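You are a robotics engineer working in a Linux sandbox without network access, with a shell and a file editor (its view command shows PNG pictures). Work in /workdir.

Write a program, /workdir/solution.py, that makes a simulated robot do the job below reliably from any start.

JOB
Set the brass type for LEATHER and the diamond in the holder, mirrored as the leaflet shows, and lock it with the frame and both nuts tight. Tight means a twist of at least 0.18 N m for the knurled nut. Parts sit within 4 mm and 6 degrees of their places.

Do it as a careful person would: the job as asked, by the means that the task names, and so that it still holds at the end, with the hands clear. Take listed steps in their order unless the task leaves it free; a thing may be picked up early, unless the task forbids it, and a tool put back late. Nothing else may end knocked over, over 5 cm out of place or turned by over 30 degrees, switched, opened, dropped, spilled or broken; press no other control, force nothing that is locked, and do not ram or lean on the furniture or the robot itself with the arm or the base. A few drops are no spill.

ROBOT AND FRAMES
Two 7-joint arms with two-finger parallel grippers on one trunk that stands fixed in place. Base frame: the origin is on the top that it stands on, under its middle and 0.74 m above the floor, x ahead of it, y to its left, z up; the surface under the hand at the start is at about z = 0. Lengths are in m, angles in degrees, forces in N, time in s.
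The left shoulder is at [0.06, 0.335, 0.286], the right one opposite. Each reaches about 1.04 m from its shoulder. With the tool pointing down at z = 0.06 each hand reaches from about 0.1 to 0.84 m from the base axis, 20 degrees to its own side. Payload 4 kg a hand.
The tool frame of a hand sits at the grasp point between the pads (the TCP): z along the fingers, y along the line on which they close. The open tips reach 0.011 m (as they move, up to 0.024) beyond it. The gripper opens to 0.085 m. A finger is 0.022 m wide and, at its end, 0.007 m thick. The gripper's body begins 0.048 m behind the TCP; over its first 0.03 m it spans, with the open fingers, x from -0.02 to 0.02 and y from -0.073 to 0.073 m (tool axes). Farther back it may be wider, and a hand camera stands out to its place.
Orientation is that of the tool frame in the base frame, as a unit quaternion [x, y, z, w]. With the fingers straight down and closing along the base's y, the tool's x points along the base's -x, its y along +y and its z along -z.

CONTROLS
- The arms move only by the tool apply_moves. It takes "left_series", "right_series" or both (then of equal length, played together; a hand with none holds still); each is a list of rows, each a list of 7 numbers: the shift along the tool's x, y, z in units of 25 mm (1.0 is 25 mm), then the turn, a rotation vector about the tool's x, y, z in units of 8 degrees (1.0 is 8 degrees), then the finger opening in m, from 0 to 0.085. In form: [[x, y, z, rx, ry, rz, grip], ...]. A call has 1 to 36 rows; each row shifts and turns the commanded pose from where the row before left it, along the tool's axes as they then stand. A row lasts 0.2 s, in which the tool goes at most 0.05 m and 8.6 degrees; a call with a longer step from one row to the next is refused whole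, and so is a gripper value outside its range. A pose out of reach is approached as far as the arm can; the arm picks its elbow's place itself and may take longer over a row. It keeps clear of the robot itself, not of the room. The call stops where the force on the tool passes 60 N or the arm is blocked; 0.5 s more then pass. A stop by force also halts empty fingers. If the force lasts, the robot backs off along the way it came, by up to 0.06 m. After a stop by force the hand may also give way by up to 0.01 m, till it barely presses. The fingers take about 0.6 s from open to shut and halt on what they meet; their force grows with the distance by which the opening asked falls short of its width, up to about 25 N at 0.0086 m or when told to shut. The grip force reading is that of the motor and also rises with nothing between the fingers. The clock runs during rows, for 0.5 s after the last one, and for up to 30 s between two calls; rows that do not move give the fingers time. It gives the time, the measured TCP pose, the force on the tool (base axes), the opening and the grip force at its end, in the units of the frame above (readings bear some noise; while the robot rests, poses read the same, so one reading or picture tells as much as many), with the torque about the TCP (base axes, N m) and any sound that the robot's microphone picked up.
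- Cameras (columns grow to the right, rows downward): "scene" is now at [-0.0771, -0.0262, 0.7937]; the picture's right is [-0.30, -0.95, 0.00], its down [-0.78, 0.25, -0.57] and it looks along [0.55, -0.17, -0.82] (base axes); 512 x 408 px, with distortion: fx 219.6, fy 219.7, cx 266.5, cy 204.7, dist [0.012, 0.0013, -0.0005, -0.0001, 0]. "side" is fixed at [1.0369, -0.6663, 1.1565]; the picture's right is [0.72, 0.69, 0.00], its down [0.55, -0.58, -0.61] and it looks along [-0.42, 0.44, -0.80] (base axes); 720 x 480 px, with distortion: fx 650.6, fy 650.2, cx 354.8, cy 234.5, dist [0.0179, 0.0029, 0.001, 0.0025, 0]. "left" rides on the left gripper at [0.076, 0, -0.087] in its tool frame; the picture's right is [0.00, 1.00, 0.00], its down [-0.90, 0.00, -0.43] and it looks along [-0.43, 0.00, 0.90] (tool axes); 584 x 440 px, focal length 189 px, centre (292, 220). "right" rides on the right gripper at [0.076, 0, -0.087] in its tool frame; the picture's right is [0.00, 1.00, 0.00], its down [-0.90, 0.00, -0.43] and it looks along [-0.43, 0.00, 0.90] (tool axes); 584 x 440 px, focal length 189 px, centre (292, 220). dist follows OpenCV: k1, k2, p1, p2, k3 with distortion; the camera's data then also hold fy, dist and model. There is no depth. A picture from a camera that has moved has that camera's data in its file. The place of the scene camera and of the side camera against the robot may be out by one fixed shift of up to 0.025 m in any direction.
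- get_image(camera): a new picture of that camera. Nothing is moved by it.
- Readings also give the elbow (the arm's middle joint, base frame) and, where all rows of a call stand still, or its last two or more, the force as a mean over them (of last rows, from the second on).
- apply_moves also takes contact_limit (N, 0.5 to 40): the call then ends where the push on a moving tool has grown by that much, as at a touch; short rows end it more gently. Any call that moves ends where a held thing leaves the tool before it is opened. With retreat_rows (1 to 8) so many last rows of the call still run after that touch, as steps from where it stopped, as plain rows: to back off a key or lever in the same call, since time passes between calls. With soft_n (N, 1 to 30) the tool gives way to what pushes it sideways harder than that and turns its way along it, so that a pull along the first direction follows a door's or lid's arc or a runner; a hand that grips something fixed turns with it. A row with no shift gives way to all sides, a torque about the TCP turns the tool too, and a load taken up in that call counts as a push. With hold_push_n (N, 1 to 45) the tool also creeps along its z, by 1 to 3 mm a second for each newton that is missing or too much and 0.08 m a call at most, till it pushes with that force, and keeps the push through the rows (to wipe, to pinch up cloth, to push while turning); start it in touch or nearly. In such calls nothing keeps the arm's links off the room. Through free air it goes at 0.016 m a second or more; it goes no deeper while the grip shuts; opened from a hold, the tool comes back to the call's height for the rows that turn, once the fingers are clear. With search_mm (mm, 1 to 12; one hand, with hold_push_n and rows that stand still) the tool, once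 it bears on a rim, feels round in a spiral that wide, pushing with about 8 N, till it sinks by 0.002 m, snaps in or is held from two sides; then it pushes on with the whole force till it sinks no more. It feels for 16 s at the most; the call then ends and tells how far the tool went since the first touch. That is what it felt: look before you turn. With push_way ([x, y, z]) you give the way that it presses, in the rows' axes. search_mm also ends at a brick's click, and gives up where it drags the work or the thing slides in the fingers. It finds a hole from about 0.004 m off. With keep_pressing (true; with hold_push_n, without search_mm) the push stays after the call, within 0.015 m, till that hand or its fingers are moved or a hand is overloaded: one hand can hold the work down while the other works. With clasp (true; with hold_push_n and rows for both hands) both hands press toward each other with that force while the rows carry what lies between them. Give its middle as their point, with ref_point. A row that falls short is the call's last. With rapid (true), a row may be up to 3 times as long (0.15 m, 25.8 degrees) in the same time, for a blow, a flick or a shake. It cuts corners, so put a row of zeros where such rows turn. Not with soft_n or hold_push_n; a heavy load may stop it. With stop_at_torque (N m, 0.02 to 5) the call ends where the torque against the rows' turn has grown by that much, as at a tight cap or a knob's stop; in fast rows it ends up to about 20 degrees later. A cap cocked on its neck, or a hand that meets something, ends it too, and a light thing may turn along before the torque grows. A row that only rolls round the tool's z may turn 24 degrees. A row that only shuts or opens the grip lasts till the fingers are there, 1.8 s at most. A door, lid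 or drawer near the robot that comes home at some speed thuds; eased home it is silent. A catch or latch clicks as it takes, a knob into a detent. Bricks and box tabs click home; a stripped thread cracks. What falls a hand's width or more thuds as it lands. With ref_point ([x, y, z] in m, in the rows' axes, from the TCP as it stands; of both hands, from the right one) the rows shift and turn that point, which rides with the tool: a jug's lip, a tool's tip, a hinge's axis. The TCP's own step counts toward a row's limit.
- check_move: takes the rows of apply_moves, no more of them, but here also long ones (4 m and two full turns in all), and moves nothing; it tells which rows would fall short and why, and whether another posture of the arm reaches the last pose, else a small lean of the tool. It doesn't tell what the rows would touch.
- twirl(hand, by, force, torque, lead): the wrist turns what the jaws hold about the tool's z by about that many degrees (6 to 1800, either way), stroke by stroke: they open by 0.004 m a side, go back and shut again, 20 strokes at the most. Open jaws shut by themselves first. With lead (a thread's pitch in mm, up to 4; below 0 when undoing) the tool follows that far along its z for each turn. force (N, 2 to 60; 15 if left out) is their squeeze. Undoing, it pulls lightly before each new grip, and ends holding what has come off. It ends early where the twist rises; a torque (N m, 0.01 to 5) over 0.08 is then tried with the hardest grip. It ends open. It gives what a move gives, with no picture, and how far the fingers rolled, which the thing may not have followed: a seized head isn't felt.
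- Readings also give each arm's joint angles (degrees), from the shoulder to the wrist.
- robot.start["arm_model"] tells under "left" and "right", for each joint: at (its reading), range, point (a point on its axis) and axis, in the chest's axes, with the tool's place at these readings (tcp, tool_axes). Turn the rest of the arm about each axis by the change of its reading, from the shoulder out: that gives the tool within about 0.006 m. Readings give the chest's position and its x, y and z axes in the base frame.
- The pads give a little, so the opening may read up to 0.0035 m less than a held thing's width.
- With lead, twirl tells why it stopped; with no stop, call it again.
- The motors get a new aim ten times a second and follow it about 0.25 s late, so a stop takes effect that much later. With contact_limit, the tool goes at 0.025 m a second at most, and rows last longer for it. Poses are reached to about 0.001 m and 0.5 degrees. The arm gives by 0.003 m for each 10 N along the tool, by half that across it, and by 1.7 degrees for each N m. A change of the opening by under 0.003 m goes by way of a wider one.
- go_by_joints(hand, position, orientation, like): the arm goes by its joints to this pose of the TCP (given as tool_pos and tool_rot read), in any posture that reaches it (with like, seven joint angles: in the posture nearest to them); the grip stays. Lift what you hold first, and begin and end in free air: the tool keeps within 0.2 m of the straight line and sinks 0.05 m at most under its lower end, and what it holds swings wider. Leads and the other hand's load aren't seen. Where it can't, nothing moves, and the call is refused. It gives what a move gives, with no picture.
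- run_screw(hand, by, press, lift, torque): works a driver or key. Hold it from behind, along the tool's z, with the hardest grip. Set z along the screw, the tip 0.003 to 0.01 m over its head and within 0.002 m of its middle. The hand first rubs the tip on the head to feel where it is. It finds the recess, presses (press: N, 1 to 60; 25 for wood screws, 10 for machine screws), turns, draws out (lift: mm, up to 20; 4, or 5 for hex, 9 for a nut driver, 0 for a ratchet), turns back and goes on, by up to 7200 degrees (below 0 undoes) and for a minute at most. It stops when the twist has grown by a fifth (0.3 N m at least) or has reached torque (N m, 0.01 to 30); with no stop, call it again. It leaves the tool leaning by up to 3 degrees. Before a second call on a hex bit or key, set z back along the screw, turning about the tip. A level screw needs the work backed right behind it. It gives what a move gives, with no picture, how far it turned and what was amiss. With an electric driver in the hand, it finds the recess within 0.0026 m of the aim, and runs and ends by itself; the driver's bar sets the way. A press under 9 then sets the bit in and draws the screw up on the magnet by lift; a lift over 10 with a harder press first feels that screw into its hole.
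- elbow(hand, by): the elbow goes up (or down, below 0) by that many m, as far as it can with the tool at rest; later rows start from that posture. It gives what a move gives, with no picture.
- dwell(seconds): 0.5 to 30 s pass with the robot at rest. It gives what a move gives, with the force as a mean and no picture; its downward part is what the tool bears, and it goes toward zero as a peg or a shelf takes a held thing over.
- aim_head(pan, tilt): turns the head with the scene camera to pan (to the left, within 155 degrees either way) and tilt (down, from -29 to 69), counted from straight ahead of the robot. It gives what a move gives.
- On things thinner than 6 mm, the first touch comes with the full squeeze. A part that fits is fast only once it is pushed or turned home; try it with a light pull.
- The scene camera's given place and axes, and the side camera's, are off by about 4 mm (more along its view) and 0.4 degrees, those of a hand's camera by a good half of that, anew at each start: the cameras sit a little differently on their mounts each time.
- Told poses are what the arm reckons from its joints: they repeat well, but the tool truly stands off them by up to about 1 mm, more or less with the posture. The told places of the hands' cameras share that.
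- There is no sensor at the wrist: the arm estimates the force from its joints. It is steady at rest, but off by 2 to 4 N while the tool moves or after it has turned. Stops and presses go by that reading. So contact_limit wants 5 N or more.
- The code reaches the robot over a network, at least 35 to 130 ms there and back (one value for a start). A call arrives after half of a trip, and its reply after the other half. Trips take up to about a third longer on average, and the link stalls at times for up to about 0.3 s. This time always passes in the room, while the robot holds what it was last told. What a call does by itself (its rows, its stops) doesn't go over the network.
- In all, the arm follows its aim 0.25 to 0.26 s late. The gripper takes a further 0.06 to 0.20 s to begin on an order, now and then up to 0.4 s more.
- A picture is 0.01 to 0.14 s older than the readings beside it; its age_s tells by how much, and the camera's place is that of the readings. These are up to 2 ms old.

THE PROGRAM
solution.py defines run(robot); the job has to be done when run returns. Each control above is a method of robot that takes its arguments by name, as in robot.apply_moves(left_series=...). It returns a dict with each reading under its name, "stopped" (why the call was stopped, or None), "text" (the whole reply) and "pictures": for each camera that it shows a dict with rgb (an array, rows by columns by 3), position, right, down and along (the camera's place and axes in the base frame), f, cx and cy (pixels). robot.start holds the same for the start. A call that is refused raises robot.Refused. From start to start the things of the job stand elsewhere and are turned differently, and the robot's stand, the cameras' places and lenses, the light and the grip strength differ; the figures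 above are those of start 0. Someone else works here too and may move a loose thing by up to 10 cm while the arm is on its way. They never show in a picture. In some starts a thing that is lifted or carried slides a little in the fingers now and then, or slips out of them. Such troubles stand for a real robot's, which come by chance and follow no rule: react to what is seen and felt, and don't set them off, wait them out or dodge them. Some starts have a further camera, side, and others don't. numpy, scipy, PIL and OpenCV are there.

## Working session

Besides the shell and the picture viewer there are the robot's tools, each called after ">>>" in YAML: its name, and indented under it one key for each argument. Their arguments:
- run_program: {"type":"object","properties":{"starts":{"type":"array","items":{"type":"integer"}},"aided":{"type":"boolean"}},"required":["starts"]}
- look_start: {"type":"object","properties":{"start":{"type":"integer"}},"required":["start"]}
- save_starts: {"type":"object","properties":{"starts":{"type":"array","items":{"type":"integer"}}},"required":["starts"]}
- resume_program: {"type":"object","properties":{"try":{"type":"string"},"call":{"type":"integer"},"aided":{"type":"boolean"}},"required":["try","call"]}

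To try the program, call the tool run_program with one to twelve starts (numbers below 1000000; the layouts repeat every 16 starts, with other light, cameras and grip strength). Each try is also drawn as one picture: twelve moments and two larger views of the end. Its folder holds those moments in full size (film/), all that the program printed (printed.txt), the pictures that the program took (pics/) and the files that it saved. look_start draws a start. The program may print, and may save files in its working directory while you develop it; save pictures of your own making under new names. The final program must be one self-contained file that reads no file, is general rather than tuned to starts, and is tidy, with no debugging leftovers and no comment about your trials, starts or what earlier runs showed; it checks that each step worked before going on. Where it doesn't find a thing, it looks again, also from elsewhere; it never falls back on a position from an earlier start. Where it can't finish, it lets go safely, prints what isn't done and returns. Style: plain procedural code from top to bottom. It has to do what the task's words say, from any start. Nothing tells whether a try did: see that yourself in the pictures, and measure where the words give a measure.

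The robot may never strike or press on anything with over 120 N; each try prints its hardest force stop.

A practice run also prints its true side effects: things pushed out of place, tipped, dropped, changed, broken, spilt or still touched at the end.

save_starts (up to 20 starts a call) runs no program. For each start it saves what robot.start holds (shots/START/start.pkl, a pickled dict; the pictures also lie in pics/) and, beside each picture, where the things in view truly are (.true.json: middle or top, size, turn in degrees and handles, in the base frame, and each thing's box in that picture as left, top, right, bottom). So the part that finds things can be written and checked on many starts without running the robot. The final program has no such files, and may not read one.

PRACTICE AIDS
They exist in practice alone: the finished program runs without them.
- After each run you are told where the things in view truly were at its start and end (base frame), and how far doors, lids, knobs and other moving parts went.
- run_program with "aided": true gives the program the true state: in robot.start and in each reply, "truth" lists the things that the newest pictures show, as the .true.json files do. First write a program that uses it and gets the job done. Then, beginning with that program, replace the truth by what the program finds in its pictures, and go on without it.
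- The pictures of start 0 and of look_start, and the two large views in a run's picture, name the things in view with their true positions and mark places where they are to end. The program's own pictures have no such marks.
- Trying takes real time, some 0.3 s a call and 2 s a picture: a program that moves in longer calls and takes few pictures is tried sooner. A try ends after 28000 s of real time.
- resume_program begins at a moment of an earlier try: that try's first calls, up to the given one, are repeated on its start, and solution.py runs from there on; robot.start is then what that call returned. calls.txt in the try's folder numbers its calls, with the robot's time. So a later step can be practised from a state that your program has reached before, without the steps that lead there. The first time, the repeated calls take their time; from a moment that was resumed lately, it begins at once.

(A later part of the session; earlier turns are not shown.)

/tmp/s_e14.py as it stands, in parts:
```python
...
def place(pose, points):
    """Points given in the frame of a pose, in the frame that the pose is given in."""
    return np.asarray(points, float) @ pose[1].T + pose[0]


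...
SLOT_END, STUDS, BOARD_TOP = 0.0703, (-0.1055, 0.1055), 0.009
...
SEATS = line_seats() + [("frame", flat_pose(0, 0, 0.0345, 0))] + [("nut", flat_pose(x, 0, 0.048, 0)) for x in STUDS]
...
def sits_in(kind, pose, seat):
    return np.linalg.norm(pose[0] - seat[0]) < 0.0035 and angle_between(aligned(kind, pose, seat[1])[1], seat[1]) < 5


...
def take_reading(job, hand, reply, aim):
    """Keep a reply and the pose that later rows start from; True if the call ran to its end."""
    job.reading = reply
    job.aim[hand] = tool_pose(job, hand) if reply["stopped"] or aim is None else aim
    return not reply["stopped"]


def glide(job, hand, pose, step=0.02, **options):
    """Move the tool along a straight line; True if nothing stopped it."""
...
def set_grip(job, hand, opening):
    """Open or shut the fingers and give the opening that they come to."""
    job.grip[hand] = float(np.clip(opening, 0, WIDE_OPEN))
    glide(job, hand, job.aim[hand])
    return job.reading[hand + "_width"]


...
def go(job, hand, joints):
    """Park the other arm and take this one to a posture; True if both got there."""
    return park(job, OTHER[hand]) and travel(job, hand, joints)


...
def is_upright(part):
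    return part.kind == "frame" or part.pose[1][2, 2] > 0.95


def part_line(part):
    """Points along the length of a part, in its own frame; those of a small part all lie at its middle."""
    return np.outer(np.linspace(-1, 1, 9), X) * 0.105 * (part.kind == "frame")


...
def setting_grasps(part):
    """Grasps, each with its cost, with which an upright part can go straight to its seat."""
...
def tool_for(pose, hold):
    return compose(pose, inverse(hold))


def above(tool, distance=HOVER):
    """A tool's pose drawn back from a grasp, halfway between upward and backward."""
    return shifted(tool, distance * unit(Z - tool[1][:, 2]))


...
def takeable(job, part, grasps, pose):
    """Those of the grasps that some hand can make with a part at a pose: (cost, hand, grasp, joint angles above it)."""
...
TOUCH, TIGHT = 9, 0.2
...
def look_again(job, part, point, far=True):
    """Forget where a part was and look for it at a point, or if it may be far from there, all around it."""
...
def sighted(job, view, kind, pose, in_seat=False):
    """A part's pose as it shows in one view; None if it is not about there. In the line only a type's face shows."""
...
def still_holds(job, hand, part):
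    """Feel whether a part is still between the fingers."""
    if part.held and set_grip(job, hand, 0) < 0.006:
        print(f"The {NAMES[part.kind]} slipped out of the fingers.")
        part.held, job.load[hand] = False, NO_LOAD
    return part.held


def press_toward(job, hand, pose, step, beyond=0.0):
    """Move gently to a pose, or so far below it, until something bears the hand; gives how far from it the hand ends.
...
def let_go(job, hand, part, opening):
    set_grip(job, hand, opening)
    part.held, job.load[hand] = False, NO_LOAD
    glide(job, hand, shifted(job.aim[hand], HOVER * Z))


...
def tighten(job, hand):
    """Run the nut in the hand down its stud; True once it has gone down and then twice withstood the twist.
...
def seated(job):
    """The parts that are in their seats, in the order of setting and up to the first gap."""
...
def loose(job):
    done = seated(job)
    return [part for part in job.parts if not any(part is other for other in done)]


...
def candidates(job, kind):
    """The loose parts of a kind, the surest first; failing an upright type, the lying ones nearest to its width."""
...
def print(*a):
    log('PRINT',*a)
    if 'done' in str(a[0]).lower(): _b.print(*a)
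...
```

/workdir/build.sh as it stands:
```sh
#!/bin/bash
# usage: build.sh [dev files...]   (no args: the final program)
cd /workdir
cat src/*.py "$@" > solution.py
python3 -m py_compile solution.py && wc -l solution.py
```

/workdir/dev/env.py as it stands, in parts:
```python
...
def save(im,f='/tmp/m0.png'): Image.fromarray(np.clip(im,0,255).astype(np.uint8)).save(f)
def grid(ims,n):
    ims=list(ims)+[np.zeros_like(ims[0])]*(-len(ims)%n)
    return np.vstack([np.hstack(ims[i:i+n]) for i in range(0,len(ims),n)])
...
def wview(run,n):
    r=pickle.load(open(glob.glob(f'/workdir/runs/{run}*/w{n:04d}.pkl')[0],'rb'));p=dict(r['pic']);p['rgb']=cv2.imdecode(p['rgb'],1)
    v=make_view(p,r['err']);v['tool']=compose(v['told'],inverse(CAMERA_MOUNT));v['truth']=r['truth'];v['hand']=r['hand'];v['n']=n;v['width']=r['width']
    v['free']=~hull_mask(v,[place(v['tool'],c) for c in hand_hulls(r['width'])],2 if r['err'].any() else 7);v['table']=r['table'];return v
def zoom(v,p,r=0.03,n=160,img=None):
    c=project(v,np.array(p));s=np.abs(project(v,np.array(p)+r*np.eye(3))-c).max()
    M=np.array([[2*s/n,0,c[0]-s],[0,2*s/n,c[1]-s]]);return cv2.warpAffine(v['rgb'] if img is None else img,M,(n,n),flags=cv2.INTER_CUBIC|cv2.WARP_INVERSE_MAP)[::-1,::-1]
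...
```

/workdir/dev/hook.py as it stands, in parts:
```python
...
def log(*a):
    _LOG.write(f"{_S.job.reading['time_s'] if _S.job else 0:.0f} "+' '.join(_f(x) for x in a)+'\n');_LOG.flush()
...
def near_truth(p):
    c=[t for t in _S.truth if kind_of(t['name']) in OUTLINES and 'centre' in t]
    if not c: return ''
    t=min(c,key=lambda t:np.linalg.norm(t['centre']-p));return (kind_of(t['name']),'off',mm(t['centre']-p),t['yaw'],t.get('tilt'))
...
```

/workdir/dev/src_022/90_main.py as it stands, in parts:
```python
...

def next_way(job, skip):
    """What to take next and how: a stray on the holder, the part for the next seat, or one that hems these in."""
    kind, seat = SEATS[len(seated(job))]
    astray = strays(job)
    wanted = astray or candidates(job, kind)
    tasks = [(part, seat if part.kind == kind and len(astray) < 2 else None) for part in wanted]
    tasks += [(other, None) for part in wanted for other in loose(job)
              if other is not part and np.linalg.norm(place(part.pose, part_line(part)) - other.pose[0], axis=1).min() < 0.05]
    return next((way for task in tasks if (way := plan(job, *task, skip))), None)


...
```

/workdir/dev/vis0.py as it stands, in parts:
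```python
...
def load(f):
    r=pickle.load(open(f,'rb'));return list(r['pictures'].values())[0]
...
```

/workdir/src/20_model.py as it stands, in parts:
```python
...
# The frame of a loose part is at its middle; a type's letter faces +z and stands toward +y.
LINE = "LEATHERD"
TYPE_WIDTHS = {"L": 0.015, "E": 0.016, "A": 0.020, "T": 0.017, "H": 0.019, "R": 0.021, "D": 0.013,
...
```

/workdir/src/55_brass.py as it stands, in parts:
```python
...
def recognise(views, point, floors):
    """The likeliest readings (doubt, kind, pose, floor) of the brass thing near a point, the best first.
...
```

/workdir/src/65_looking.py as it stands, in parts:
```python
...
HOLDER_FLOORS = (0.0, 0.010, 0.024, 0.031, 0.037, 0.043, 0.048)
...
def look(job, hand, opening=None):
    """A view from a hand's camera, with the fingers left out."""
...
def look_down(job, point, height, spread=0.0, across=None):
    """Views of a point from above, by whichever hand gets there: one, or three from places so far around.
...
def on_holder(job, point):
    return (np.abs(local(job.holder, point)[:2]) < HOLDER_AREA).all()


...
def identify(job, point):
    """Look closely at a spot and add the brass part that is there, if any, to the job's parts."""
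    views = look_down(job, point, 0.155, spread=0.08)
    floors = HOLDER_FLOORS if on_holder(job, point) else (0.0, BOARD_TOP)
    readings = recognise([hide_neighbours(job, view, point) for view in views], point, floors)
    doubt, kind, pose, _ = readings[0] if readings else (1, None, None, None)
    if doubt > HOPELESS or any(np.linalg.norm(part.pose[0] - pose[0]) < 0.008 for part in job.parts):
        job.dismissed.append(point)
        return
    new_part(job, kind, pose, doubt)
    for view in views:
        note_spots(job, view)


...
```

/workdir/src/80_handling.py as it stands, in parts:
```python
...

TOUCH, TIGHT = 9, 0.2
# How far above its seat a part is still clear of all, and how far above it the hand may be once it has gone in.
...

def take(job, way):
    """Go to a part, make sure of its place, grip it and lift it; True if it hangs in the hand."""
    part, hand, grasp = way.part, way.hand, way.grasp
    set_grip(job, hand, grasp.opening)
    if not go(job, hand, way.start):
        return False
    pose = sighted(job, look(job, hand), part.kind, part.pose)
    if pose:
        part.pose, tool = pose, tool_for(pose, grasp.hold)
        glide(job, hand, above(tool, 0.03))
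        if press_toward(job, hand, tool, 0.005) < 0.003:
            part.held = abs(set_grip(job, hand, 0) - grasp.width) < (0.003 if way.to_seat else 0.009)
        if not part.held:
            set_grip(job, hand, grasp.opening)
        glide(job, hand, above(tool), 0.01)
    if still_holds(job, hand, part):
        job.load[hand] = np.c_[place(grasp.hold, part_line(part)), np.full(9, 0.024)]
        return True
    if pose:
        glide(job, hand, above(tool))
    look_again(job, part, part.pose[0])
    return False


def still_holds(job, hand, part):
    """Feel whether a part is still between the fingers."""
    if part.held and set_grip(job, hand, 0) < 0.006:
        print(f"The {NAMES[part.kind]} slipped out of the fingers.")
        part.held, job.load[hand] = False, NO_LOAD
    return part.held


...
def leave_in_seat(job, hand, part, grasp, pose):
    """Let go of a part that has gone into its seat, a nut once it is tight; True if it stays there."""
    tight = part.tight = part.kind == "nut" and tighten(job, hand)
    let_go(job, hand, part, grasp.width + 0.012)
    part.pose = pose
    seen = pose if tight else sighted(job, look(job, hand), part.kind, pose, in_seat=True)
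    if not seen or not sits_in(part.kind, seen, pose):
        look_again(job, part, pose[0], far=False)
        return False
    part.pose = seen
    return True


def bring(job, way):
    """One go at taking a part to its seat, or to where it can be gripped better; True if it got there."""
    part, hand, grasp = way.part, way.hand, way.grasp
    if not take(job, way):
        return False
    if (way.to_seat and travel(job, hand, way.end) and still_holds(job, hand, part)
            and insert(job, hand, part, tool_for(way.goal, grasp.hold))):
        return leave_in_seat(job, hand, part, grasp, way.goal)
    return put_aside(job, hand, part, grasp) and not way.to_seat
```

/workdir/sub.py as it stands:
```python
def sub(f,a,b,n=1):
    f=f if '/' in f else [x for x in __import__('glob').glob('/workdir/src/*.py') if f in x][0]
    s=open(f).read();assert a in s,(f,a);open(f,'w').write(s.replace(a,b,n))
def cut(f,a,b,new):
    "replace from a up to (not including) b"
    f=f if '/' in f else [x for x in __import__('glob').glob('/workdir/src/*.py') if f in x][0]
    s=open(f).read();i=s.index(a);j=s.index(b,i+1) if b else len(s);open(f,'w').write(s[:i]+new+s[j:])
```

```bash
cd /workdir; ./py <<'E'
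ims=[]
for run,ns,p in [('023_start71',(595,597,599),(388,-30,36)),('023_start71',(617,619,621),(399,-33.3,36)),('023_start71',(646,648,650),(390,-34.3,36)),('023_start71',(675,677,679),(388,-38.2,14.2)),('023_start71',(697,699,701),(399,-32.6,36))]:
    V=[wview(run,n) for n in ns];p=np.array(p)/1000
    R=recognise(V,p,HOLDER_FLOORS)
    T=min([t for t in V[-1]['truth'] if t['name']=='knurled nut'],key=lambda t:np.linalg.norm(t['centre']-p))
    print(ns,[(r[1],round(float(r[0]),3),r[3],round(float(r[2][1][2,2]),1),((T['centre']-r[2][0])*1000).round(1)) for r in R[:4]],T['centre'],T.get('tilt'))
    ims+=[zoom(v,T['centre'],0.03,200) for v in V]
save(grid(ims,6))
E
grep -n "recognise (585" runs/023_start69/log.txt | cut -c1-250
```

```text
(595, 597, 599) [('nut', 0.062, 0.043, 1.0, array([-0.2,  0.3,  0.5])), ('nut', 0.138, 0.048, 0.4, array([ 1.3, -2.9, -5.1])), ('nut', 0.142, 0.043, 0.0, array([-0.7,  2.6, -0.8])), ('nut', 0.148, 0.043, 0.0, array([ 1.1, -3.9, -0.8]))] [0.395, -0.042, 0.055] 0
(617, 619, 621) [('nut', 0.059, 0.043, 1.0, array([-0.1,  0.2, -0.5])), ('nut', 0.132, 0.048, 0.4, array([-2. , -2.5, -6.1])), ('nut', 0.14, 0.043, 0.0, array([-2.7, -2.6, -1.8])), ('nut', 0.149, 0.048, 0.0, array([-0.4,  0.5, -6.8]))] [0.395, -0.042, 0.054] 0
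(646, 648, 650) [('nut', 0.06, 0.043, 1.0, array([-0.1,  0.1, -0.5])), ('nut', 0.133, 0.048, 0.4, array([ 1.3, -2.8, -6.1])), ('nut', 0.136, 0.048, 0.4, array([ 2.5, -2.6, -6.1])), ('nut', 0.152, 0.043, 0.0, array([ 1.2, -4. , -1.8]))] [0.395, -0.042, 0.054] 0
(675, 677, 679) [('nut', 0.202, 0.037, 0.0, array([ 0.6, -0.9,  5.2])), ('nut', 0.203, 0.037, 0.0, array([ 0.2, -0.4,  5.2])), ('nut', 0.208, 0.037, 1.0, array([1. , 1. , 6.5])), ('nut', 0.244, 0.043, -1.0, array([-2.2, -2. ,  0.5]))] [0.395, -0.042, 0.055] 0
(697, 699, 701) [('nut', 0.058, 0.043, 1.0, array([ 0. , -0.2,  0.5])), ('nut', 0.137, 0.048, 0.4, array([-1.8, -2.8, -5.1])), ('nut', 0.138, 0.048, 0.4, array([-0.7, -3.8, -5.1])), ('nut', 0.151, 0.048, 0.0, array([-0.4,  0. , -5.8]))] [0.395, -0.042, 0.055] 0
154:920 recognise (585 587 589) [389 -29 36] ((nut 0.139 0.048 61 0.4) (nut 0.141 0.048 35 0.4) (nut 0.157 0.048 -61 0)) (nut off [2.3 -1.7 -5.1] -57 0) cpu 3.15
```

```bash
cd /workdir; grep -c "tighten" runs/02*/log.txt | awk -F: '{s+=$2} END{print s}'; grep -h "NOT TIGHT" runs/0*/log.txt | head; grep -h "twirl" runs/02[1-3]*/log.txt | awk '{print $3,$4,($5>=700?"full":($5>100?"mid":$5)),$6,$7}' | sort | uniq -c | sort -rn | head -50; cat runs/023_start64/printed.txt | tail -5; ls runs/023_start64 | grep -v "^w0"
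```

```text
28
     83 720 0.2 full None 
     28 30 0.4 30 None 
     22 720 0.2 2 the twist
     13 720 0.2 11 the twist
     13 720 0.2 1 the twist
      7 720 0.2 12 the twist
      3 30 0.4 1 the twist
      2 30 0.4 2 the twist
      1 720 0.2 mid the twist
Done: the type is set and locked.
calls.txt
film
film.png
log.txt
pics
printed.txt
solution.py
```

```bash
cd /workdir; cp -r src dev/src_023; python3 - <<'E'
from sub import *
cut('80_handling','def take(job, way):','def still_holds',
'''def take(job, way):
    """Go to a part, make sure of its place, grip it and lift it, but not against a pull; True if it hangs in the hand."""
    part, hand, grasp = way.part, way.hand, way.grasp
    set_grip(job, hand, grasp.opening)
    if not go(job, hand, way.start):
        return False
    pose = sighted(job, look(job, hand), part.kind, part.pose)
    if pose:
        part.pose, tool = pose, tool_for(pose, grasp.hold)
        glide(job, hand, above(tool, 0.03))
        if press_toward(job, hand, tool, 0.005) < 0.003:
            part.held = abs(set_grip(job, hand, 0) - grasp.width) < (0.003 if way.to_seat else 0.009)
        lifted = part.held and glide(job, hand, above(tool), 0.005, contact_limit=CAUGHT)
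        if still_holds(job, hand, part) and lifted:
            job.load[hand] = np.c_[place(grasp.hold, part_line(part)), np.full(9, 0.024)]
            return True
        part.held = False
        set_grip(job, hand, grasp.opening)
        glide(job, hand, above(tool), 0.01)
    look_again(job, part, part.pose[0])
    return False


''')
sub('80_handling','TOUCH, TIGHT = 9, 0.2','TOUCH, CAUGHT, TIGHT = 9, 20, 0.2')
cut('80_handling','    tight = part.tight =','def bring',
'''    part.tight = part.kind == "nut" and tighten(job, hand)
    let_go(job, hand, part, grasp.width + 0.012)
    part.pose = pose
    if part.kind == "nut":
        seen = part.tight and pose
    else:
        seen = sighted(job, look(job, hand), part.kind, pose, in_seat=True)
    if not seen or not sits_in(part.kind, seen, pose):
        look_again(job, part, pose[0], far=False)
        return False
    part.pose = seen
    return True


''')
sub('65_looking','''    views = look_down(job, point, 0.155, spread=0.08)
    floors = HOLDER_FLOORS if on_holder(job, point) else (0.0, BOARD_TOP)
''','''    floors = HOLDER_FLOORS if on_holder(job, point) else (0.0, BOARD_TOP)
    point = np.append(point[:2], np.mean(floors) + 0.011)
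    views = look_down(job, point, 0.155, spread=0.08)
''')
E
grep -n "0.036\|0.016" src/65_looking.py; python3 -c "print(sum((0.0, 0.010, 0.024, 0.031, 0.037, 0.043, 0.048))/7+.011)"
```

```text
87:        point = on_plane(view, centre, 0.016)
88:        if on_holder(job, on_plane(view, centre, 0.036)):
89:            point = on_plane(view, centre, 0.036)
0.038571428571428576
```

```bash
cd /workdir; python3 - <<'E'
from sub import *
sub('90_main','''def next_way(job, skip):''','''def misread(job):
    """The loose parts of those kinds of which searching again has still found too many, the most doubtful first."""
    stock, found = [kind for kind, _ in SEATS] + list(SPARES), [part.kind for part in job.parts]
    return sorted((part for part in loose(job) if job.surveys > 1 and is_upright(part)
                   and found.count(part.kind) > stock.count(part.kind)), key=lambda part: -part.doubt)


def next_way(job, skip):''')
sub('90_main','wanted = astray or candidates(job, kind)','wanted = astray or candidates(job, kind) or misread(job)')
sub('20_model','LINE = "LEATHERD"','LINE, SPARES = "LEATHERD", "FN"')
E
cat > dev/verify.py <<'E'


_work=work
def work(job):
    _work(job)
    for part in [p for p in seated(job) if p.kind=='nut']:
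        ch=takeable(job,part,setting_grasps(part),part.pose)
        ch=[c for c in ch if abs(c[3][6])<60] or ch
        if not ch: log('VERIFY no way');continue
        _,hand,grasp,q=ch[0]
        set_grip(job,hand,grasp.opening);go(job,hand,q);look(job,hand);a=near_truth(part.pose[0])
        tool=tool_for(part.pose,grasp.hold);press_toward(job,hand,tool,0.005)
        r=job.robot.twirl(hand=hand,by=60,torque=0.18);take_reading(job,hand,r,None)
        let_go(job,hand,part,grasp.opening);look(job,hand)
        log('VERIFY',a,near_truth(part.pose[0]),r.get('fingers rolled'),str(r['stopped'])[:40])
E
./build.sh dev/hook.py dev/verify.py; cat dev/e13.py | head -40
```

```text
1790 solution.py
def run(robot):
    job=start_job(robot);find_room(job);job.holder_for={h:job.holder for h in HANDS}
    T=[t for t in robot.start['truth'] if kind_of(t['name']) in OUTLINES];o=[]
    for t in T:
        k=kind_of(t['name']);R=turn(Z,t['yaw'])@(np.eye(3) if t['tilt']<5 else turn(X,180) if t['tilt']>170 else turn(Y,90))
        z=t['centre'][2];fl=.009 if z>.015 else 0;p=(np.r_[t['centre'][:2],fl-(OUTLINES[k]@R[2]).min() if k!='frame' else .0235],R)
        new_part(job,k,p,0)
    for t in robot.start['truth']:
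        if t['name'] in ('type board','frame rest'): job.boards.append(block(flat_pose(*t['centre'][:2],0,t['yaw']),(-t['size'][0]/2-.003,-t['size'][1]/2-.003,0),(t['size'][0]/2+.003,t['size'][1]/2+.003,.008)))
    for h in HANDS: park(job,h)
    for kind,seat in SEATS:
        for part in [p for p in loose(job) if p.kind==kind][:1]:
            s=kind+':'
            for i in range(4):
                w=plan(job,part,seat,0)
                if w is None: s+='NONE'+_f(mm(part.pose[0]).round());break
                tool=tool_for(part.pose,w.grasp.hold);lean=np.degrees(np.arcsin(tool[1][2,0]));s+=w.hand[0]+(f'{lean:.0f}' if abs(lean)>1 else '')
                set_grip(job,w.hand,w.grasp.opening)
                if not go(job,w.hand,w.start): s+='NOGO'
                job.load[w.hand]=np.c_[place(w.grasp.hold, part_line(part)), np.full(9, 0.024)];part.held=True
                if not w.to_seat:
                    ob=obstacles_for(job,w.hand);ends=approaches(job,w.hand,joints_of(job,w.hand),w.grasp,resting_goals(job,part,w.grasp,ob),ob)
                    i=next((i for i,e in enumerate(ends) if handy(job,part,e[1])),-1);s+=f'#{i}' if i else '';_,w.goal,w.end=ends[max(i,0)]
                route=find_route(job,w.hand,w.end)
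                if route:
                    e=max(exposure(job,w.hand,np.linspace(a,b,12)).max() for a,b in itertools.pairwise([joints_of(job,w.hand)]+route))
                    if e>0.025: s+=f'^{e*100:.0f}'
                if not travel(job,w.hand,w.end): s+='NOTRAVEL'
                part.pose=w.goal;part.held=False;job.load[w.hand]=NO_LOAD
                if w.to_seat: break
                s+='>'
            o.append(s)
    _b.print(*o)
```

>>> run_program:
  starts: [75,76,77,78,79,80,81,82,83,84,85,86]
  aided: true

```text
start 75: the program ran to its end; ended at 1297 s after 525 calls; force stops 0; side effects: none; picture: runs/024_start75/film.png
truly, at the start (base frame, m): letter l type middle [0.583, 0.035, 0.012], turned 88.0 degrees; letter e type middle [0.598, 0.137, 0.012], turned -148.0 degrees; letter a type middle [0.101, 0.11, 0.01], turned -74.0 degrees; letter t type middle [0.356, -0.112, 0.012], turned -81.0 degrees; letter h type middle [0.08, -0.237, 0.012], turned -146.0 degrees; letter e type middle [0.488, 0.132, 0.012], turned 155.0 degrees; letter r type middle [0.266, 0.208, 0.012], turned 24.0 degrees; diamond type middle [0.275, -0.124, 0.006], turned -68.0 degrees; locking frame middle [0.807, -0.006, 0.024], turned 74.0 degrees; knurled nut middle [0.665, 0.136, 0.012], turned -103.0 degrees; knurled nut middle [0.908, -0.061, 0.021], turned -146.0 degrees; leaflet middle [0.57, 0.316, 0.133], turned 3.0 degrees; type board middle [0.194, -0.007, 0.005], turned 1.0 degrees; letter n type middle [0.169, -0.07, 0.021], turned -1.0 degrees
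truly, at the end (base frame, m): letter l type middle [0.562, -0.043, 0.036], turned 0.0 degrees; letter e type middle [0.475, -0.043, 0.036], turned 0.0 degrees; letter a type middle [0.529, -0.043, 0.036], turned 0.0 degrees; letter t type middle [0.51, -0.043, 0.036], turned 0.0 degrees; letter h type middle [0.492, -0.043, 0.036], turned 180.0 degrees; letter e type middle [0.547, -0.043, 0.036], turned 0.0 degrees; letter r type middle [0.456, -0.043, 0.036], turned 0.0 degrees; diamond type middle [0.439, -0.043, 0.036], turned 180.0 degrees; locking frame middle [0.501, -0.043, 0.035], turned 0.0 degrees; knurled nut middle [0.605, -0.042, 0.048], turned -145.0 degrees; knurled nut middle [0.395, -0.042, 0.048], turned 161.0 degrees
Done: the type is set and locked.

start 76: the program ran to its end; ended at 1200 s after 484 calls; force stops 0; side effects: none; picture: runs/024_start76/film.png
truly, at the start (base frame, m): letter l type middle [0.208, 0.036, 0.021], turned -49.0 degrees; letter e type middle [0.464, -0.126, 0.012], turned -57.0 degrees; letter a type middle [0.486, 0.071, 0.012], turned 35.0 degrees; letter t type middle [0.435, 0.091, 0.012], turned 107.0 degrees; letter h type middle [0.387, 0.079, 0.012], turned -11.0 degrees; letter e type middle [0.194, 0.237, 0.012], turned 179.0 degrees; letter r type middle [0.402, -0.153, 0.012], turned 60.0 degrees; diamond type middle [0.085, -0.232, 0.012], turned -83.0 degrees; locking frame middle [0.796, -0.038, 0.024], turned 64.0 degrees; knurled nut middle [0.629, 0.073, 0.012], turned 111.0 degrees; knurled nut middle [0.939, -0.027, 0.021], turned -129.0 degrees; leaflet middle [0.584, 0.268, 0.133], turned 2.0 degrees; letter n type middle [0.162, -0.092, 0.021], turned -1.0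 degrees
truly, at the end (base frame, m): letter l type middle [0.562, -0.041, 0.036], turned 0.0 degrees; letter e type middle [0.475, -0.042, 0.036], turned 0.0 degrees; letter a type middle [0.529, -0.041, 0.036], turned 0.0 degrees; letter t type middle [0.51, -0.042, 0.036], turned 0.0 degrees; letter h type middle [0.492, -0.042, 0.036], turned 0.0 degrees; letter e type middle [0.547, -0.042, 0.036], turned 0.0 degrees; letter r type middle [0.455, -0.042, 0.036], turned 0.0 degrees; diamond type middle [0.436, -0.041, 0.036], turned 180.0 degrees; locking frame middle [0.5, -0.041, 0.035], turned 0.0 degrees; knurled nut middle [0.395, -0.042, 0.048], turned 72.0 degrees; knurled nut middle [0.605, -0.042, 0.048], turned -166.0 degrees
Done: the type is set and locked.

start 77: the program ran to its end; ended at 1029 s after 395 calls; force stops 0; side effects: none; picture: runs/024_start77/film.png
truly, at the start (base frame, m): letter l type middle [0.349, 0.068, 0.012], turned 174.0 degrees; letter e type middle [0.102, 0.071, 0.021], turned 35.0 degrees; letter a type middle [0.226, 0.18, 0.012], turned 106.0 degrees; letter t type middle [0.39, -0.149, 0.012], turned 113.0 degrees; letter h type middle [0.296, 0.066, 0.021], turned -155.0 degrees; letter e type middle [0.414, 0.038, 0.012], turned -50.0 degrees; letter r type middle [0.166, -0.142, 0.012], turned -18.0 degrees; diamond type middle [0.252, -0.176, 0.012], turned -99.0 degrees; locking frame middle [0.758, -0.024, 0.024], turned 88.0 degrees; knurled nut middle [0.486, 0.076, 0.012], turned -6.0 degrees; knurled nut middle [0.625, -0.151, 0.012], turned -37.0 degrees; leaflet middle [0.48, 0.306, 0.133], turned 2.0 degrees; letter n type middle [0.174, -0.074, 0.021], turned -2.0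 degrees; type board middle [0.2, -0.012, 0.005], turned 0.0 degrees; letter f type middle [0.122, -0.012, 0.021], turned 5.0 degrees
truly, at the end (base frame, m): letter l type middle [0.562, -0.042, 0.036], turned 0.0 degrees; letter e type middle [0.474, -0.042, 0.036], turned 0.0 degrees; letter a type middle [0.529, -0.042, 0.036], turned 0.0 degrees; letter t type middle [0.51, -0.042, 0.036], turned 0.0 degrees; letter h type middle [0.492, -0.042, 0.036], turned -180.0 degrees; letter e type middle [0.547, -0.042, 0.036], turned 0.0 degrees; letter r type middle [0.456, -0.041, 0.036], turned 0.0 degrees; diamond type middle [0.438, -0.042, 0.036], turned -180.0 degrees; locking frame middle [0.5, -0.041, 0.035], turned 0.0 degrees; knurled nut middle [0.395, -0.042, 0.048], turned -43.0 degrees; knurled nut middle [0.605, -0.042, 0.048], turned -36.0 degrees
Done: the type is set and locked.

start 78: the program ran to its end; ended at 1030 s after 376 calls; force stops 0; side effects: none; picture: runs/024_start78/film.png
truly, at the start (base frame, m): letter l type middle [0.21, 0.151, 0.012], turned -32.0 degrees; letter e type middle [0.21, -0.224, 0.012], turned 90.0 degrees; letter a type middle [0.386, 0.101, 0.012], turned -14.0 degrees; letter t type middle [0.367, 0.037, 0.012], turned -1.0 degrees; letter h type middle [0.301, -0.012, 0.021], turned 118.0 degrees; letter e type middle [0.158, 0.017, 0.021], turned -62.0 degrees; letter r type middle [0.507, 0.087, 0.012], turned -63.0 degrees; diamond type middle [0.463, 0.075, 0.012], turned 85.0 degrees; locking frame middle [0.773, 0.04, 0.024], turned 78.0 degrees; knurled nut middle [0.624, -0.182, 0.012], turned -126.0 degrees; knurled nut middle [0.56, -0.132, 0.012], turned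 141.0 degrees; leaflet middle [0.436, 0.291, 0.133], turned 2.0 degrees; letter n type middle [0.174, -0.074, 0.021], turned -2.0 degrees; type board middle [0.2, -0.012, 0.005], turned 0.0 degrees; letter f type middle [0.122, -0.012, 0.021], turned 5.0 degrees
truly, at the end (base frame, m): letter l type middle [0.562, -0.042, 0.036], turned 0.0 degrees; letter e type middle [0.474, -0.042, 0.036], turned 0.0 degrees; letter a type middle [0.528, -0.042, 0.036], turned 0.0 degrees; letter t type middle [0.509, -0.042, 0.036], turned 0.0 degrees; letter h type middle [0.491, -0.042, 0.036], turned 180.0 degrees; letter e type middle [0.546, -0.042, 0.036], turned 0.0 degrees; letter r type middle [0.455, -0.042, 0.036], turned 0.0 degrees; diamond type middle [0.438, -0.042, 0.036], turned 1.0 degrees; locking frame middle [0.501, -0.042, 0.035], turned 0.0 degrees; knurled nut middle [0.395, -0.042, 0.048], turned -103.0 degrees; knurled nut middle [0.605, -0.042, 0.048], turned 135.0 degrees
Done: the type is set and locked.

start 79: the program ran to its end; ended at 1282 s after 539 calls; force stops 0; side effects: none; picture: runs/024_start79/film.png
truly, at the start (base frame, m): letter l type middle [0.458, -0.037, 0.012], turned 162.0 degrees; letter e type middle [0.41, 0.129, 0.012], turned -113.0 degrees; letter a type middle [0.533, -0.177, 0.012], turned -52.0 degrees; letter t type middle [0.364, -0.339, 0.012], turned -162.0 degrees; letter h type middle [0.153, -0.158, 0.012], turned -65.0 degrees; letter e type middle [0.015, 0.098, 0.012], turned -21.0 degrees; letter r type middle [0.323, 0.063, 0.012], turned 70.0 degrees; diamond type middle [0.359, -0.078, 0.012], turned -143.0 degrees; locking frame middle [0.609, -0.377, 0.024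], turned 51.0 degrees; knurled nut middle [0.751, -0.548, 0.012], turned 157.0 degrees; knurled nut middle [0.533, -0.389, 0.021], turned -155.0 degrees; leaflet middle [0.623, -0.011, 0.133], turned -42.0 degrees; frame rest middle [0.641, -0.402, 0.011], turned -39.0 degrees; type board middle [0.204, -0.008, 0.005], turned -45.0 degrees
truly, at the end (base frame, m): letter l type middle [0.438, -0.286, 0.036], turned -45.0 degrees; letter e type middle [0.376, -0.224, 0.036], turned -45.0 degrees; letter a type middle [0.415, -0.262, 0.036], turned -45.0 degrees; letter t type middle [0.401, -0.249, 0.036], turned -45.0 degrees; letter h type middle [0.389, -0.236, 0.036], turned -45.0 degrees; letter e type middle [0.427, -0.275, 0.036], turned -45.0 degrees; letter r type middle [0.363, -0.211, 0.036], turned -45.0 degrees; diamond type middle [0.351, -0.198, 0.036], turned 135.0 degrees; locking frame middle [0.394, -0.241, 0.035], turned 135.0 degrees; knurled nut middle [0.32, -0.168, 0.048], turned -122.0 degrees; knurled nut middle [0.469, -0.316, 0.048], turned -163.0 degrees
Done: the type is set and locked.

start 80: the program ran to its end; ended at 1103 s after 432 calls; force stops 0; side effects: none; picture: runs/024_start80/film.png
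truly, at the start (base frame, m): letter l type middle [0.457, 0.032, 0.012], turned -116.0 degrees; letter e type middle [0.267, -0.296, 0.012], turned -114.0 degrees; letter a type middle [0.164, 0.033, 0.021], turned -6.0 degrees; letter t type middle [0.472, -0.179, 0.012], turned 156.0 degrees; letter h type middle [0.49, -0.122, 0.012], turned -7.0 degrees; letter e type middle [0.228, 0.167, 0.012], turned -50.0 degrees; letter r type middle [0.316, -0.138, 0.012], turned -178.0 degrees; diamond type middle [0.389, 0.099, 0.012], turned 61.0 degrees; locking frame middle [0.806, -0.092, 0.024], turned 98.0 degrees; knurled nut middle [0.665, 0.058, 0.012], turned 111.0 degrees; knurled nut middle [0.903, 0.013, 0.021], turned 6.0 degrees; leaflet middle [0.618, 0.264, 0.133], turned -7.0 degrees; letter n type middle [0.174, -0.074, 0.021], turned -2.0 degrees; type board middle [0.2, -0.012, 0.005], turned 0.0 degrees
truly, at the end (base frame, m): letter l type middle [0.562, -0.042, 0.036], turned 0.0 degrees; letter e type middle [0.547, -0.043, 0.036], turned 0.0 degrees; letter a type middle [0.529, -0.042, 0.036], turned 0.0 degrees; letter t type middle [0.51, -0.042, 0.036], turned 0.0 degrees; letter h type middle [0.492, -0.043, 0.036], turned 0.0 degrees; letter e type middle [0.475, -0.042, 0.036], turned 0.0 degrees; letter r type middle [0.456, -0.042, 0.036], turned 0.0 degrees; diamond type middle [0.439, -0.042, 0.036], turned -1.0 degrees; locking frame middle [0.5, -0.043, 0.035], turned 180.0 degrees; knurled nut middle [0.605, -0.042, 0.048], turned 77.0 degrees; knurled nut middle [0.395, -0.042, 0.048], turned -17.0 degrees
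Done: the type is set and locked.

start 81: the program ran to its end; ended at 1221 s after 507 calls; force stops 0; side effects: none; picture: runs/024_start81/film.png
truly, at the start (base frame, m): letter l type middle [0.303, -0.009, 0.021], turned 22.0 degrees; letter e type middle [0.126, -0.105, 0.021], turned -82.0 degrees; letter a type middle [0.551, 0.053, 0.012], turned 99.0 degrees; letter t type middle [0.12, 0.102, 0.012], turned -89.0 degrees; letter h type middle [0.347, -0.106, 0.012], turned -73.0 degrees; letter e type middle [0.52, -0.188, 0.012], turned 54.0 degrees; letter r type middle [0.551, -0.133, 0.012], turned 77.0 degrees; diamond type middle [0.421, 0.07, 0.012], turned 121.0 degrees; locking frame middle [0.735, 0.045, 0.024], turned 82.0 degrees; knurled nut middle [0.786, -0.02, 0.021], turned -151.0 degrees; knurled nut middle [0.949, -0.108, 0.012], turned 107.0 degrees; leaflet middle [0.48, 0.316, 0.133], turned -2.0 degrees; type board middle [0.203, -0.05, 0.005], turned 1.0 degrees; frame rest middle [0.774, 0.04, 0.011], turned -8.0 degrees; letter n type middle [0.177, -0.112, 0.021], turned -1.0 degrees
truly, at the end (base frame, m): letter l type middle [0.562, -0.043, 0.036], turned 0.0 degrees; letter e type middle [0.547, -0.042, 0.036], turned 0.0 degrees; letter a type middle [0.529, -0.043, 0.036], turned 0.0 degrees; letter t type middle [0.51, -0.042, 0.036], turned 0.0 degrees; letter h type middle [0.492, -0.042, 0.036], turned 0.0 degrees; letter e type middle [0.475, -0.042, 0.036], turned 0.0 degrees; letter r type middle [0.456, -0.043, 0.036], turned 0.0 degrees; diamond type middle [0.438, -0.043, 0.036], turned 180.0 degrees; locking frame middle [0.499, -0.042, 0.035], turned -180.0 degrees;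 knurled nut middle [0.395, -0.042, 0.048], turned -122.0 degrees; knurled nut middle [0.605, -0.042, 0.048], turned 145.0 degrees
Done: the type is set and locked.

start 82: the program ran to its end; ended at 1142 s after 439 calls; force stops 0; side effects: none; picture: runs/024_start82/film.png
truly, at the start (base frame, m): letter l type middle [0.01, -0.125, 0.012], turned -74.0 degrees; letter e type middle [0.412, 0.099, 0.012], turned 151.0 degrees; letter a type middle [0.176, 0.213, 0.012], turned -110.0 degrees; letter t type middle [0.16, -0.198, 0.012], turned -95.0 degrees; letter h type middle [0.217, 0.134, 0.012], turned -167.0 degrees; letter e type middle [0.175, 0.034, 0.021], turned 156.0 degrees; letter r type middle [0.09, 0.032, 0.021], turned -105.0 degrees; diamond type middle [0.506, 0.122, 0.012], turned 97.0 degrees; locking frame middle [0.802, -0.08, 0.024], turned 101.0 degrees; knurled nut middle [0.558, 0.158, 0.012], turned 17.0 degrees; knurled nut middle [0.559, 0.08, 0.012], turned -144.0 degrees; leaflet middle [0.49, 0.311, 0.133], turned 2.0 degrees; letter n type middle [0.169, -0.082, 0.021], turned 0.0 degrees; type board middle [0.193, -0.019, 0.005], turned 2.0 degrees; letter f type middle [0.115, -0.021, 0.021], turned 7.0 degrees
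truly, at the end (base frame, m): letter l type middle [0.562, -0.042, 0.036], turned 0.0 degrees; letter e type middle [0.474, -0.042, 0.036], turned 0.0 degrees; letter a type middle [0.529, -0.042, 0.036], turned 0.0 degrees; letter t type middle [0.51, -0.042, 0.036], turned 0.0 degrees; letter h type middle [0.492, -0.042, 0.036], turned 180.0 degrees; letter e type middle [0.547, -0.042, 0.036], turned 0.0 degrees; letter r type middle [0.456, -0.042, 0.036], turned 0.0 degrees; diamond type middle [0.439, -0.042, 0.036], turned 180.0 degrees; locking frame middle [0.501, -0.041, 0.035], turned -180.0 degrees; knurled nut middle [0.395, -0.042, 0.048], turned -14.0 degrees; knurled nut middle [0.605, -0.042, 0.048], turned -172.0 degrees
Done: the type is set and locked.

start 83: the program ran to its end; ended at 1076 s after 406 calls; force stops 0; side effects: none; picture: runs/024_start83/film.png
truly, at the start (base frame, m): letter l type middle [0.295, -0.209, 0.012], turned -19.0 degrees; letter e type middle [0.345, 0.054, 0.012], turned -155.0 degrees; letter a type middle [0.244, -0.203, 0.012], turned 21.0 degrees; letter t type middle [0.108, 0.08, 0.021], turned 65.0 degrees; letter h type middle [0.256, 0.158, 0.012], turned 138.0 degrees; letter e type middle [0.46, 0.111, 0.012], turned -82.0 degrees; letter r type middle [0.435, -0.163, 0.012], turned 143.0 degrees; diamond type middle [0.053, -0.124, 0.012], turned 161.0 degrees; locking frame middle [0.791, -0.005, 0.024], turned 101.0 degrees; knurled nut middle [0.594, 0.176, 0.012], turned -33.0 degrees; knurled nut middle [0.659, -0.171, 0.012], turned -69.0 degrees; leaflet middle [0.434, 0.323, 0.133], turned -3.0 degrees; type board middle [0.2, -0.012, 0.005], turned 0.0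 degrees
truly, at the end (base frame, m): letter l type middle [0.562, -0.043, 0.036], turned 0.0 degrees; letter e type middle [0.547, -0.042, 0.036], turned 0.0 degrees; letter a type middle [0.529, -0.043, 0.036], turned 0.0 degrees; letter t type middle [0.51, -0.043, 0.036], turned 0.0 degrees; letter h type middle [0.492, -0.042, 0.036], turned 180.0 degrees; letter e type middle [0.475, -0.042, 0.036], turned 0.0 degrees; letter r type middle [0.456, -0.042, 0.036], turned 0.0 degrees; diamond type middle [0.439, -0.043, 0.036], turned 180.0 degrees; locking frame middle [0.501, -0.043, 0.035], turned 180.0 degrees; knurled nut middle [0.605, -0.042, 0.048], turned -54.0 degrees; knurled nut middle [0.395, -0.042, 0.048], turned -42.0 degrees
Done: the type is set and locked.

start 84: the program ran to its end; ended at 1217 s after 487 calls; force stops 0; side effects: none; picture: runs/024_start84/film.png
truly, at the start (base frame, m): letter l type middle [0.281, -0.131, 0.008], turned 63.0 degrees; letter e type middle [0.194, -0.171, 0.012], turned -127.0 degrees; letter a type middle [0.55, 0.034, 0.012], turned -147.0 degrees; letter t type middle [0.134, 0.046, 0.021], turned 114.0 degrees; letter h type middle [0.455, 0.096, 0.012], turned -77.0 degrees; letter e type middle [0.504, 0.101, 0.012], turned 23.0 degrees; letter r type middle [0.215, -0.236, 0.012], turned -59.0 degrees; diamond type middle [0.243, 0.19, 0.012], turned 78.0 degrees; locking frame middle [0.797, 0.028, 0.024], turned 57.0 degrees; knurled nut middle [0.518, -0.231, 0.012], turned 14.0 degrees; knurled nut middle [0.797, -0.113, 0.021], turned -18.0 degrees; leaflet middle [0.568, 0.307, 0.133], turned -4.0 degrees; type board middle [0.2, -0.012, 0.005], turned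 0.0 degrees
truly, at the end (base frame, m): letter l type middle [0.562, -0.042, 0.036], turned 0.0 degrees; letter e type middle [0.475, -0.042, 0.036], turned 0.0 degrees; letter a type middle [0.529, -0.042, 0.036], turned 0.0 degrees; letter t type middle [0.51, -0.042, 0.036], turned 0.0 degrees; letter h type middle [0.492, -0.042, 0.036], turned 0.0 degrees; letter e type middle [0.547, -0.042, 0.036], turned 0.0 degrees; letter r type middle [0.456, -0.042, 0.036], turned 0.0 degrees; diamond type middle [0.439, -0.042, 0.036], turned 0.0 degrees; locking frame middle [0.499, -0.041, 0.035], turned 0.0 degrees; knurled nut middle [0.395, -0.042, 0.048], turned -14.0 degrees; knurled nut middle [0.605, -0.042, 0.048], turned -30.0 degrees
Done: the type is set and locked.

start 85: the program ran to its end; ended at 1468 s after 648 calls; force stops 0; side effects: none; picture: runs/024_start85/film.png
truly, at the start (base frame, m): letter l type middle [0.339, -0.004, 0.008], turned 130.0 degrees; letter e type middle [0.581, -0.159, 0.012], turned -20.0 degrees; letter a type middle [0.1, 0.052, 0.021], turned 150.0 degrees; letter t type middle [0.467, 0.057, 0.012], turned -138.0 degrees; letter h type middle [0.381, 0.063, 0.012], turned -147.0 degrees; letter e type middle [0.159, -0.222, 0.012], turned -117.0 degrees; letter r type middle [0.086, -0.131, 0.012], turned -156.0 degrees; diamond type middle [0.044, -0.088, 0.012], turned 177.0 degrees; locking frame middle [0.744, -0.093, 0.024], turned 99.0 degrees; knurled nut middle [0.591, -0.212, 0.012], turned -88.0 degrees; knurled nut middle [0.868, 0.082, 0.012], turned -102.0 degrees; leaflet middle [0.492, 0.325, 0.133], turned 0.0 degrees; letter n type middle [0.174, -0.074, 0.021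], turned -2.0 degrees; type board middle [0.2, -0.012, 0.005], turned 0.0 degrees; letter f type middle [0.122, -0.012, 0.021], turned 5.0 degrees
truly, at the end (base frame, m): letter l type middle [0.562, -0.042, 0.036], turned 0.0 degrees; letter e type middle [0.475, -0.042, 0.036], turned 0.0 degrees; letter a type middle [0.529, -0.042, 0.036], turned 0.0 degrees; letter t type middle [0.51, -0.042, 0.036], turned 0.0 degrees; letter h type middle [0.492, -0.042, 0.036], turned -180.0 degrees; letter e type middle [0.547, -0.042, 0.036], turned 0.0 degrees; letter r type middle [0.456, -0.042, 0.036], turned 0.0 degrees; diamond type middle [0.439, -0.042, 0.036], turned 180.0 degrees; locking frame middle [0.5, -0.041, 0.035], turned 180.0 degrees; knurled nut middle [0.605, -0.042, 0.048], turned 170.0 degrees; knurled nut middle [0.395, -0.042, 0.048], turned 149.0 degrees
Done: the type is set and locked.

start 86: the program ran to its end; ended at 1118 s after 406 calls; force stops 0; side effects: none; picture: runs/024_start86/film.png
truly, at the start (base frame, m): letter l type middle [0.406, -0.005, 0.012], turned 63.0 degrees; letter e type middle [0.285, -0.256, 0.012], turned 135.0 degrees; letter a type middle [0.297, 0.08, 0.021], turned -132.0 degrees; letter t type middle [-0.041, -0.116, 0.012], turned -23.0 degrees; letter h type middle [0.426, -0.115, 0.012], turned -21.0 degrees; letter e type middle [0.328, -0.327, 0.012], turned 169.0 degrees; letter r type middle [0.495, -0.118, 0.012], turned -28.0 degrees; diamond type middle [0.191, -0.151, 0.012], turned 9.0 degrees; locking frame middle [0.558, -0.512, 0.024], turned 48.0 degrees; knurled nut middle [0.566, -0.304, 0.012], turned 137.0 degrees; knurled nut middle [0.54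, -0.176, 0.012], turned -73.0 degrees; leaflet middle [0.673, -0.068, 0.133], turned -50.0 degrees; frame rest middle [0.587, -0.539, 0.011], turned -42.0 degrees; type board middle [0.217, 0.038, 0.005], turned -39.0 degrees
truly, at the end (base frame, m): letter l type middle [0.439, -0.286, 0.036], turned -45.0 degrees; letter e type middle [0.377, -0.224, 0.036], turned -45.0 degrees; letter a type middle [0.415, -0.262, 0.036], turned -45.0 degrees; letter t type middle [0.402, -0.249, 0.036], turned -45.0 degrees; letter h type middle [0.389, -0.236, 0.036], turned -45.0 degrees; letter e type middle [0.428, -0.275, 0.036], turned -45.0 degrees; letter r type middle [0.364, -0.211, 0.036], turned -45.0 degrees; diamond type middle [0.352, -0.199, 0.036], turned -45.0 degrees; locking frame middle [0.395, -0.241, 0.035], turned -45.0 degrees; knurled nut middle [0.469, -0.316, 0.048], turned 128.0 degrees; knurled nut middle [0.32, -0.168, 0.048], turned -63.0 degrees
Done: the type is set and locked.
```

```bash
cd /workdir; grep -h "VERIFY" runs/024*/log.txt | cut -c1-200; grep -E "FAILED|PRINT The|STOPPED|NOT |NO VIEW|LOOK AGAIN|search|SOUND" runs/024*/log.txt | cut -c10-190
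```

```text
1270 VERIFY (nut off [1 0.7 0] 161 0) (nut off [1 0.7 0] 161 0) 1 the twist at the wrist rose to the torqu
1291 VERIFY (nut off [1.2 0.1 0] -145 0) (nut off [1.2 0.1 0] -145 0) 2 the twist at the wrist rose to the torqu
1175 VERIFY (nut off [1.1 -0.1 0] 71 0) (nut off [1.1 -0.1 0] 72 0) 2 the twist at the wrist rose to the torqu
1195 VERIFY (nut off [0.1 -0.8 0] -166 0) (nut off [0.1 -0.8 0] -166 0) 1 the twist at the wrist rose to the torqu
1005 VERIFY (nut off [1.4 -0.2 0] -42 0) (nut off [1.4 -0.2 0] -43 0) 0 the twist at the wrist rose to the torqu
1025 VERIFY (nut off [0.4 0.2 0] -36 0) (nut off [0.4 0.2 0] -36 0) 0 the twist at the wrist rose to the torqu
1006 VERIFY (nut off [0.4 0.4 0] -102 0) (nut off [0.4 0.4 0] -103 0) 57 the twist at the wrist rose to the torqu
1026 VERIFY (nut off [-0.6 0.7 0] 135 0) (nut off [-0.6 0.7 0] 135 0) 0 the twist at the wrist rose to the torqu
1258 VERIFY (nut off [0.2 -0.7 0] -121 0) (nut off [0.2 -0.7 0] -122 0) 1 the twist at the wrist rose to the torqu
1278 VERIFY (nut off [0.5 0.9 0] -164 0) (nut off [0.5 0.9 0] -163 0) 2 the twist at the wrist rose to the torqu
1081 VERIFY (nut off [0.8 0.3 0] -15 0) (nut off [0.8 0.3 0] -17 0) 1 the twist at the wrist rose to the torqu
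1097 VERIFY (nut off [0.3 2.1 0] 78 0) (nut off [0.3 2.1 0] 77 0) 60 None
1193 VERIFY (nut off [0.8 0.6 0] -121 0) (nut off [0.8 0.6 0] -122 0) 18 the twist at the wrist rose to the torqu
1215 VERIFY (nut off [-0.2 1 0] 145 0) (nut off [-0.2 1 0] 145 0) 15 the twist at the wrist rose to the torqu
1117 VERIFY (nut off [-0.8 -0.1 0] -14 0) (nut off [-0.8 -0.1 0] -14 0) 2 the twist at the wrist rose to the torqu
1138 VERIFY (nut off [-1.8 0.6 0] -172 0) (nut off [-1.8 0.6 0] -172 0) 2 the twist at the wrist rose to the torqu
1052 VERIFY (nut off [-0.1 0 0] -41 0) (nut off [-0.1 0 0] -42 0) 31 the twist at the wrist rose to the torqu
1072 VERIFY (nut off [0.3 0.8 0] -54 0) (nut off [0.3 0.8 0] -54 0) 2 the twist at the wrist rose to the torqu
1191 VERIFY (nut off [-1.8 0 0] -14 0) (nut off [-1.8 0 0] -14 0) 0 the twist at the wrist rose to the torqu
1211 VERIFY (nut off [-2.8 0.5 0] -29 0) (nut off [-2.8 0.5 0] -30 0) 2 the twist at the wrist rose to the torqu
1443 VERIFY (nut off [0.2 -0.2 0] 149 0) (nut off [0.2 -0.2 0] 149 0) 17 the twist at the wrist rose to the torqu
1463 VERIFY (nut off [-0.8 0.3 0] 170 0) (nut off [-0.8 0.3 0] 170 0) 0 the twist at the wrist rose to the torqu
1094 VERIFY (nut off [-1.6 -0.4 0] -63 0) (nut off [-1.6 -0.4 0] -63 0) 1 the twist at the wrist rose to the torqu
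1114 VERIFY (nut off [-1.6 1 0] 128 0) (nut off [-1.6 1 0] 128 0) 1 the twist at the wrist rose to the torqu
start75/log.txt:62 search False
start76/log.txt:60 search False
start76/log.txt:374 STOPPED 376 go_by_joints stopped (right hand): the held thing left the tool; the commanded pose ([613 15.7 854] [488 -40.3 114])
start76/log.txt:376 TRAVEL FAILED right [33.9 39.1 -0.1 87.8 0.1 53.1 -34] [34.4 39.4 0 87.3 0 53.3 -34.2]
start76/log.txt:377 PRINT The letter H slipped out of the fingers.
start76/log.txt:377 LOOK AGAIN H [462 -10.3 88.4]
start76/log.txt:392 BRING FAILED
start76/log.txt:498 STOPPED 501 go_by_joints stopped (right hand): the held thing left the tool; the commanded pose ([614 15.7 854] [281 -86.7 99.3])
start76/log.txt:501 TRAVEL FAILED right [50.1 44.6 -0.9 93.4 3.8 77.1 2.6] [27.1 55.9 0 68.7 1.69 90.4 2.42]
start76/log.txt:501 PRINT The diamond slipped out of the fingers.
start76/log.txt:501 LOOK AGAIN D [231 -123 77.6]
start76/log.txt:520 BRING FAILED
start77/log.txt:60 search False
start78/log.txt:60 search False
start79/log.txt:58 search False
start79/log.txt:447 PRINT The letter T slipped out of the fingers.
start79/log.txt:449 LOOK AGAIN T [364 -339 12]
start79/log.txt:465 TAKE FAILED
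start79/log.txt:465 BRING FAILED
start79/log.txt:732 STOPPED 737 go_by_joints stopped (right hand): the held thing left the tool; the commanded pose ([613 15.2 852] [468 -174 86.3])
start79/log.txt:737 TRAVEL FAILED right [11.4 37.8 -0.3 100 -16.6 50.5 -50.2] [12.2 37.9 0 99.9 -17.2 50.6 -50.2]
start79/log.txt:738 PRINT The nut slipped out of the fingers.
start79/log.txt:738 LOOK AGAIN nut [538 -268 67.4]
start79/log.txt:762 BRING FAILED
start80/log.txt:60 search False
start81/log.txt:61 search False
start81/log.txt:453 search False
start82/log.txt:62 search False
start83/log.txt:60 search False
start84/log.txt:60 search False
start85/log.txt:61 search False
start85/log.txt:773 STOPPED 776 go_by_joints stopped (right hand): the held thing left the tool; the commanded pose ([614 15.1 852] [394 -41.6 126])
start85/log.txt:776 TRAVEL FAILED right [40 30 -1.1 103 0.9 46.6 -1.7] [41.2 30.5 0 102 0 47.5 -1.33]
start85/log.txt:777 PRINT The nut slipped out of the fingers.
start85/log.txt:777 LOOK AGAIN nut [443 -84.2 97.2]
start85/log.txt:793 BRING FAILED
start86/log.txt:56 search False
```

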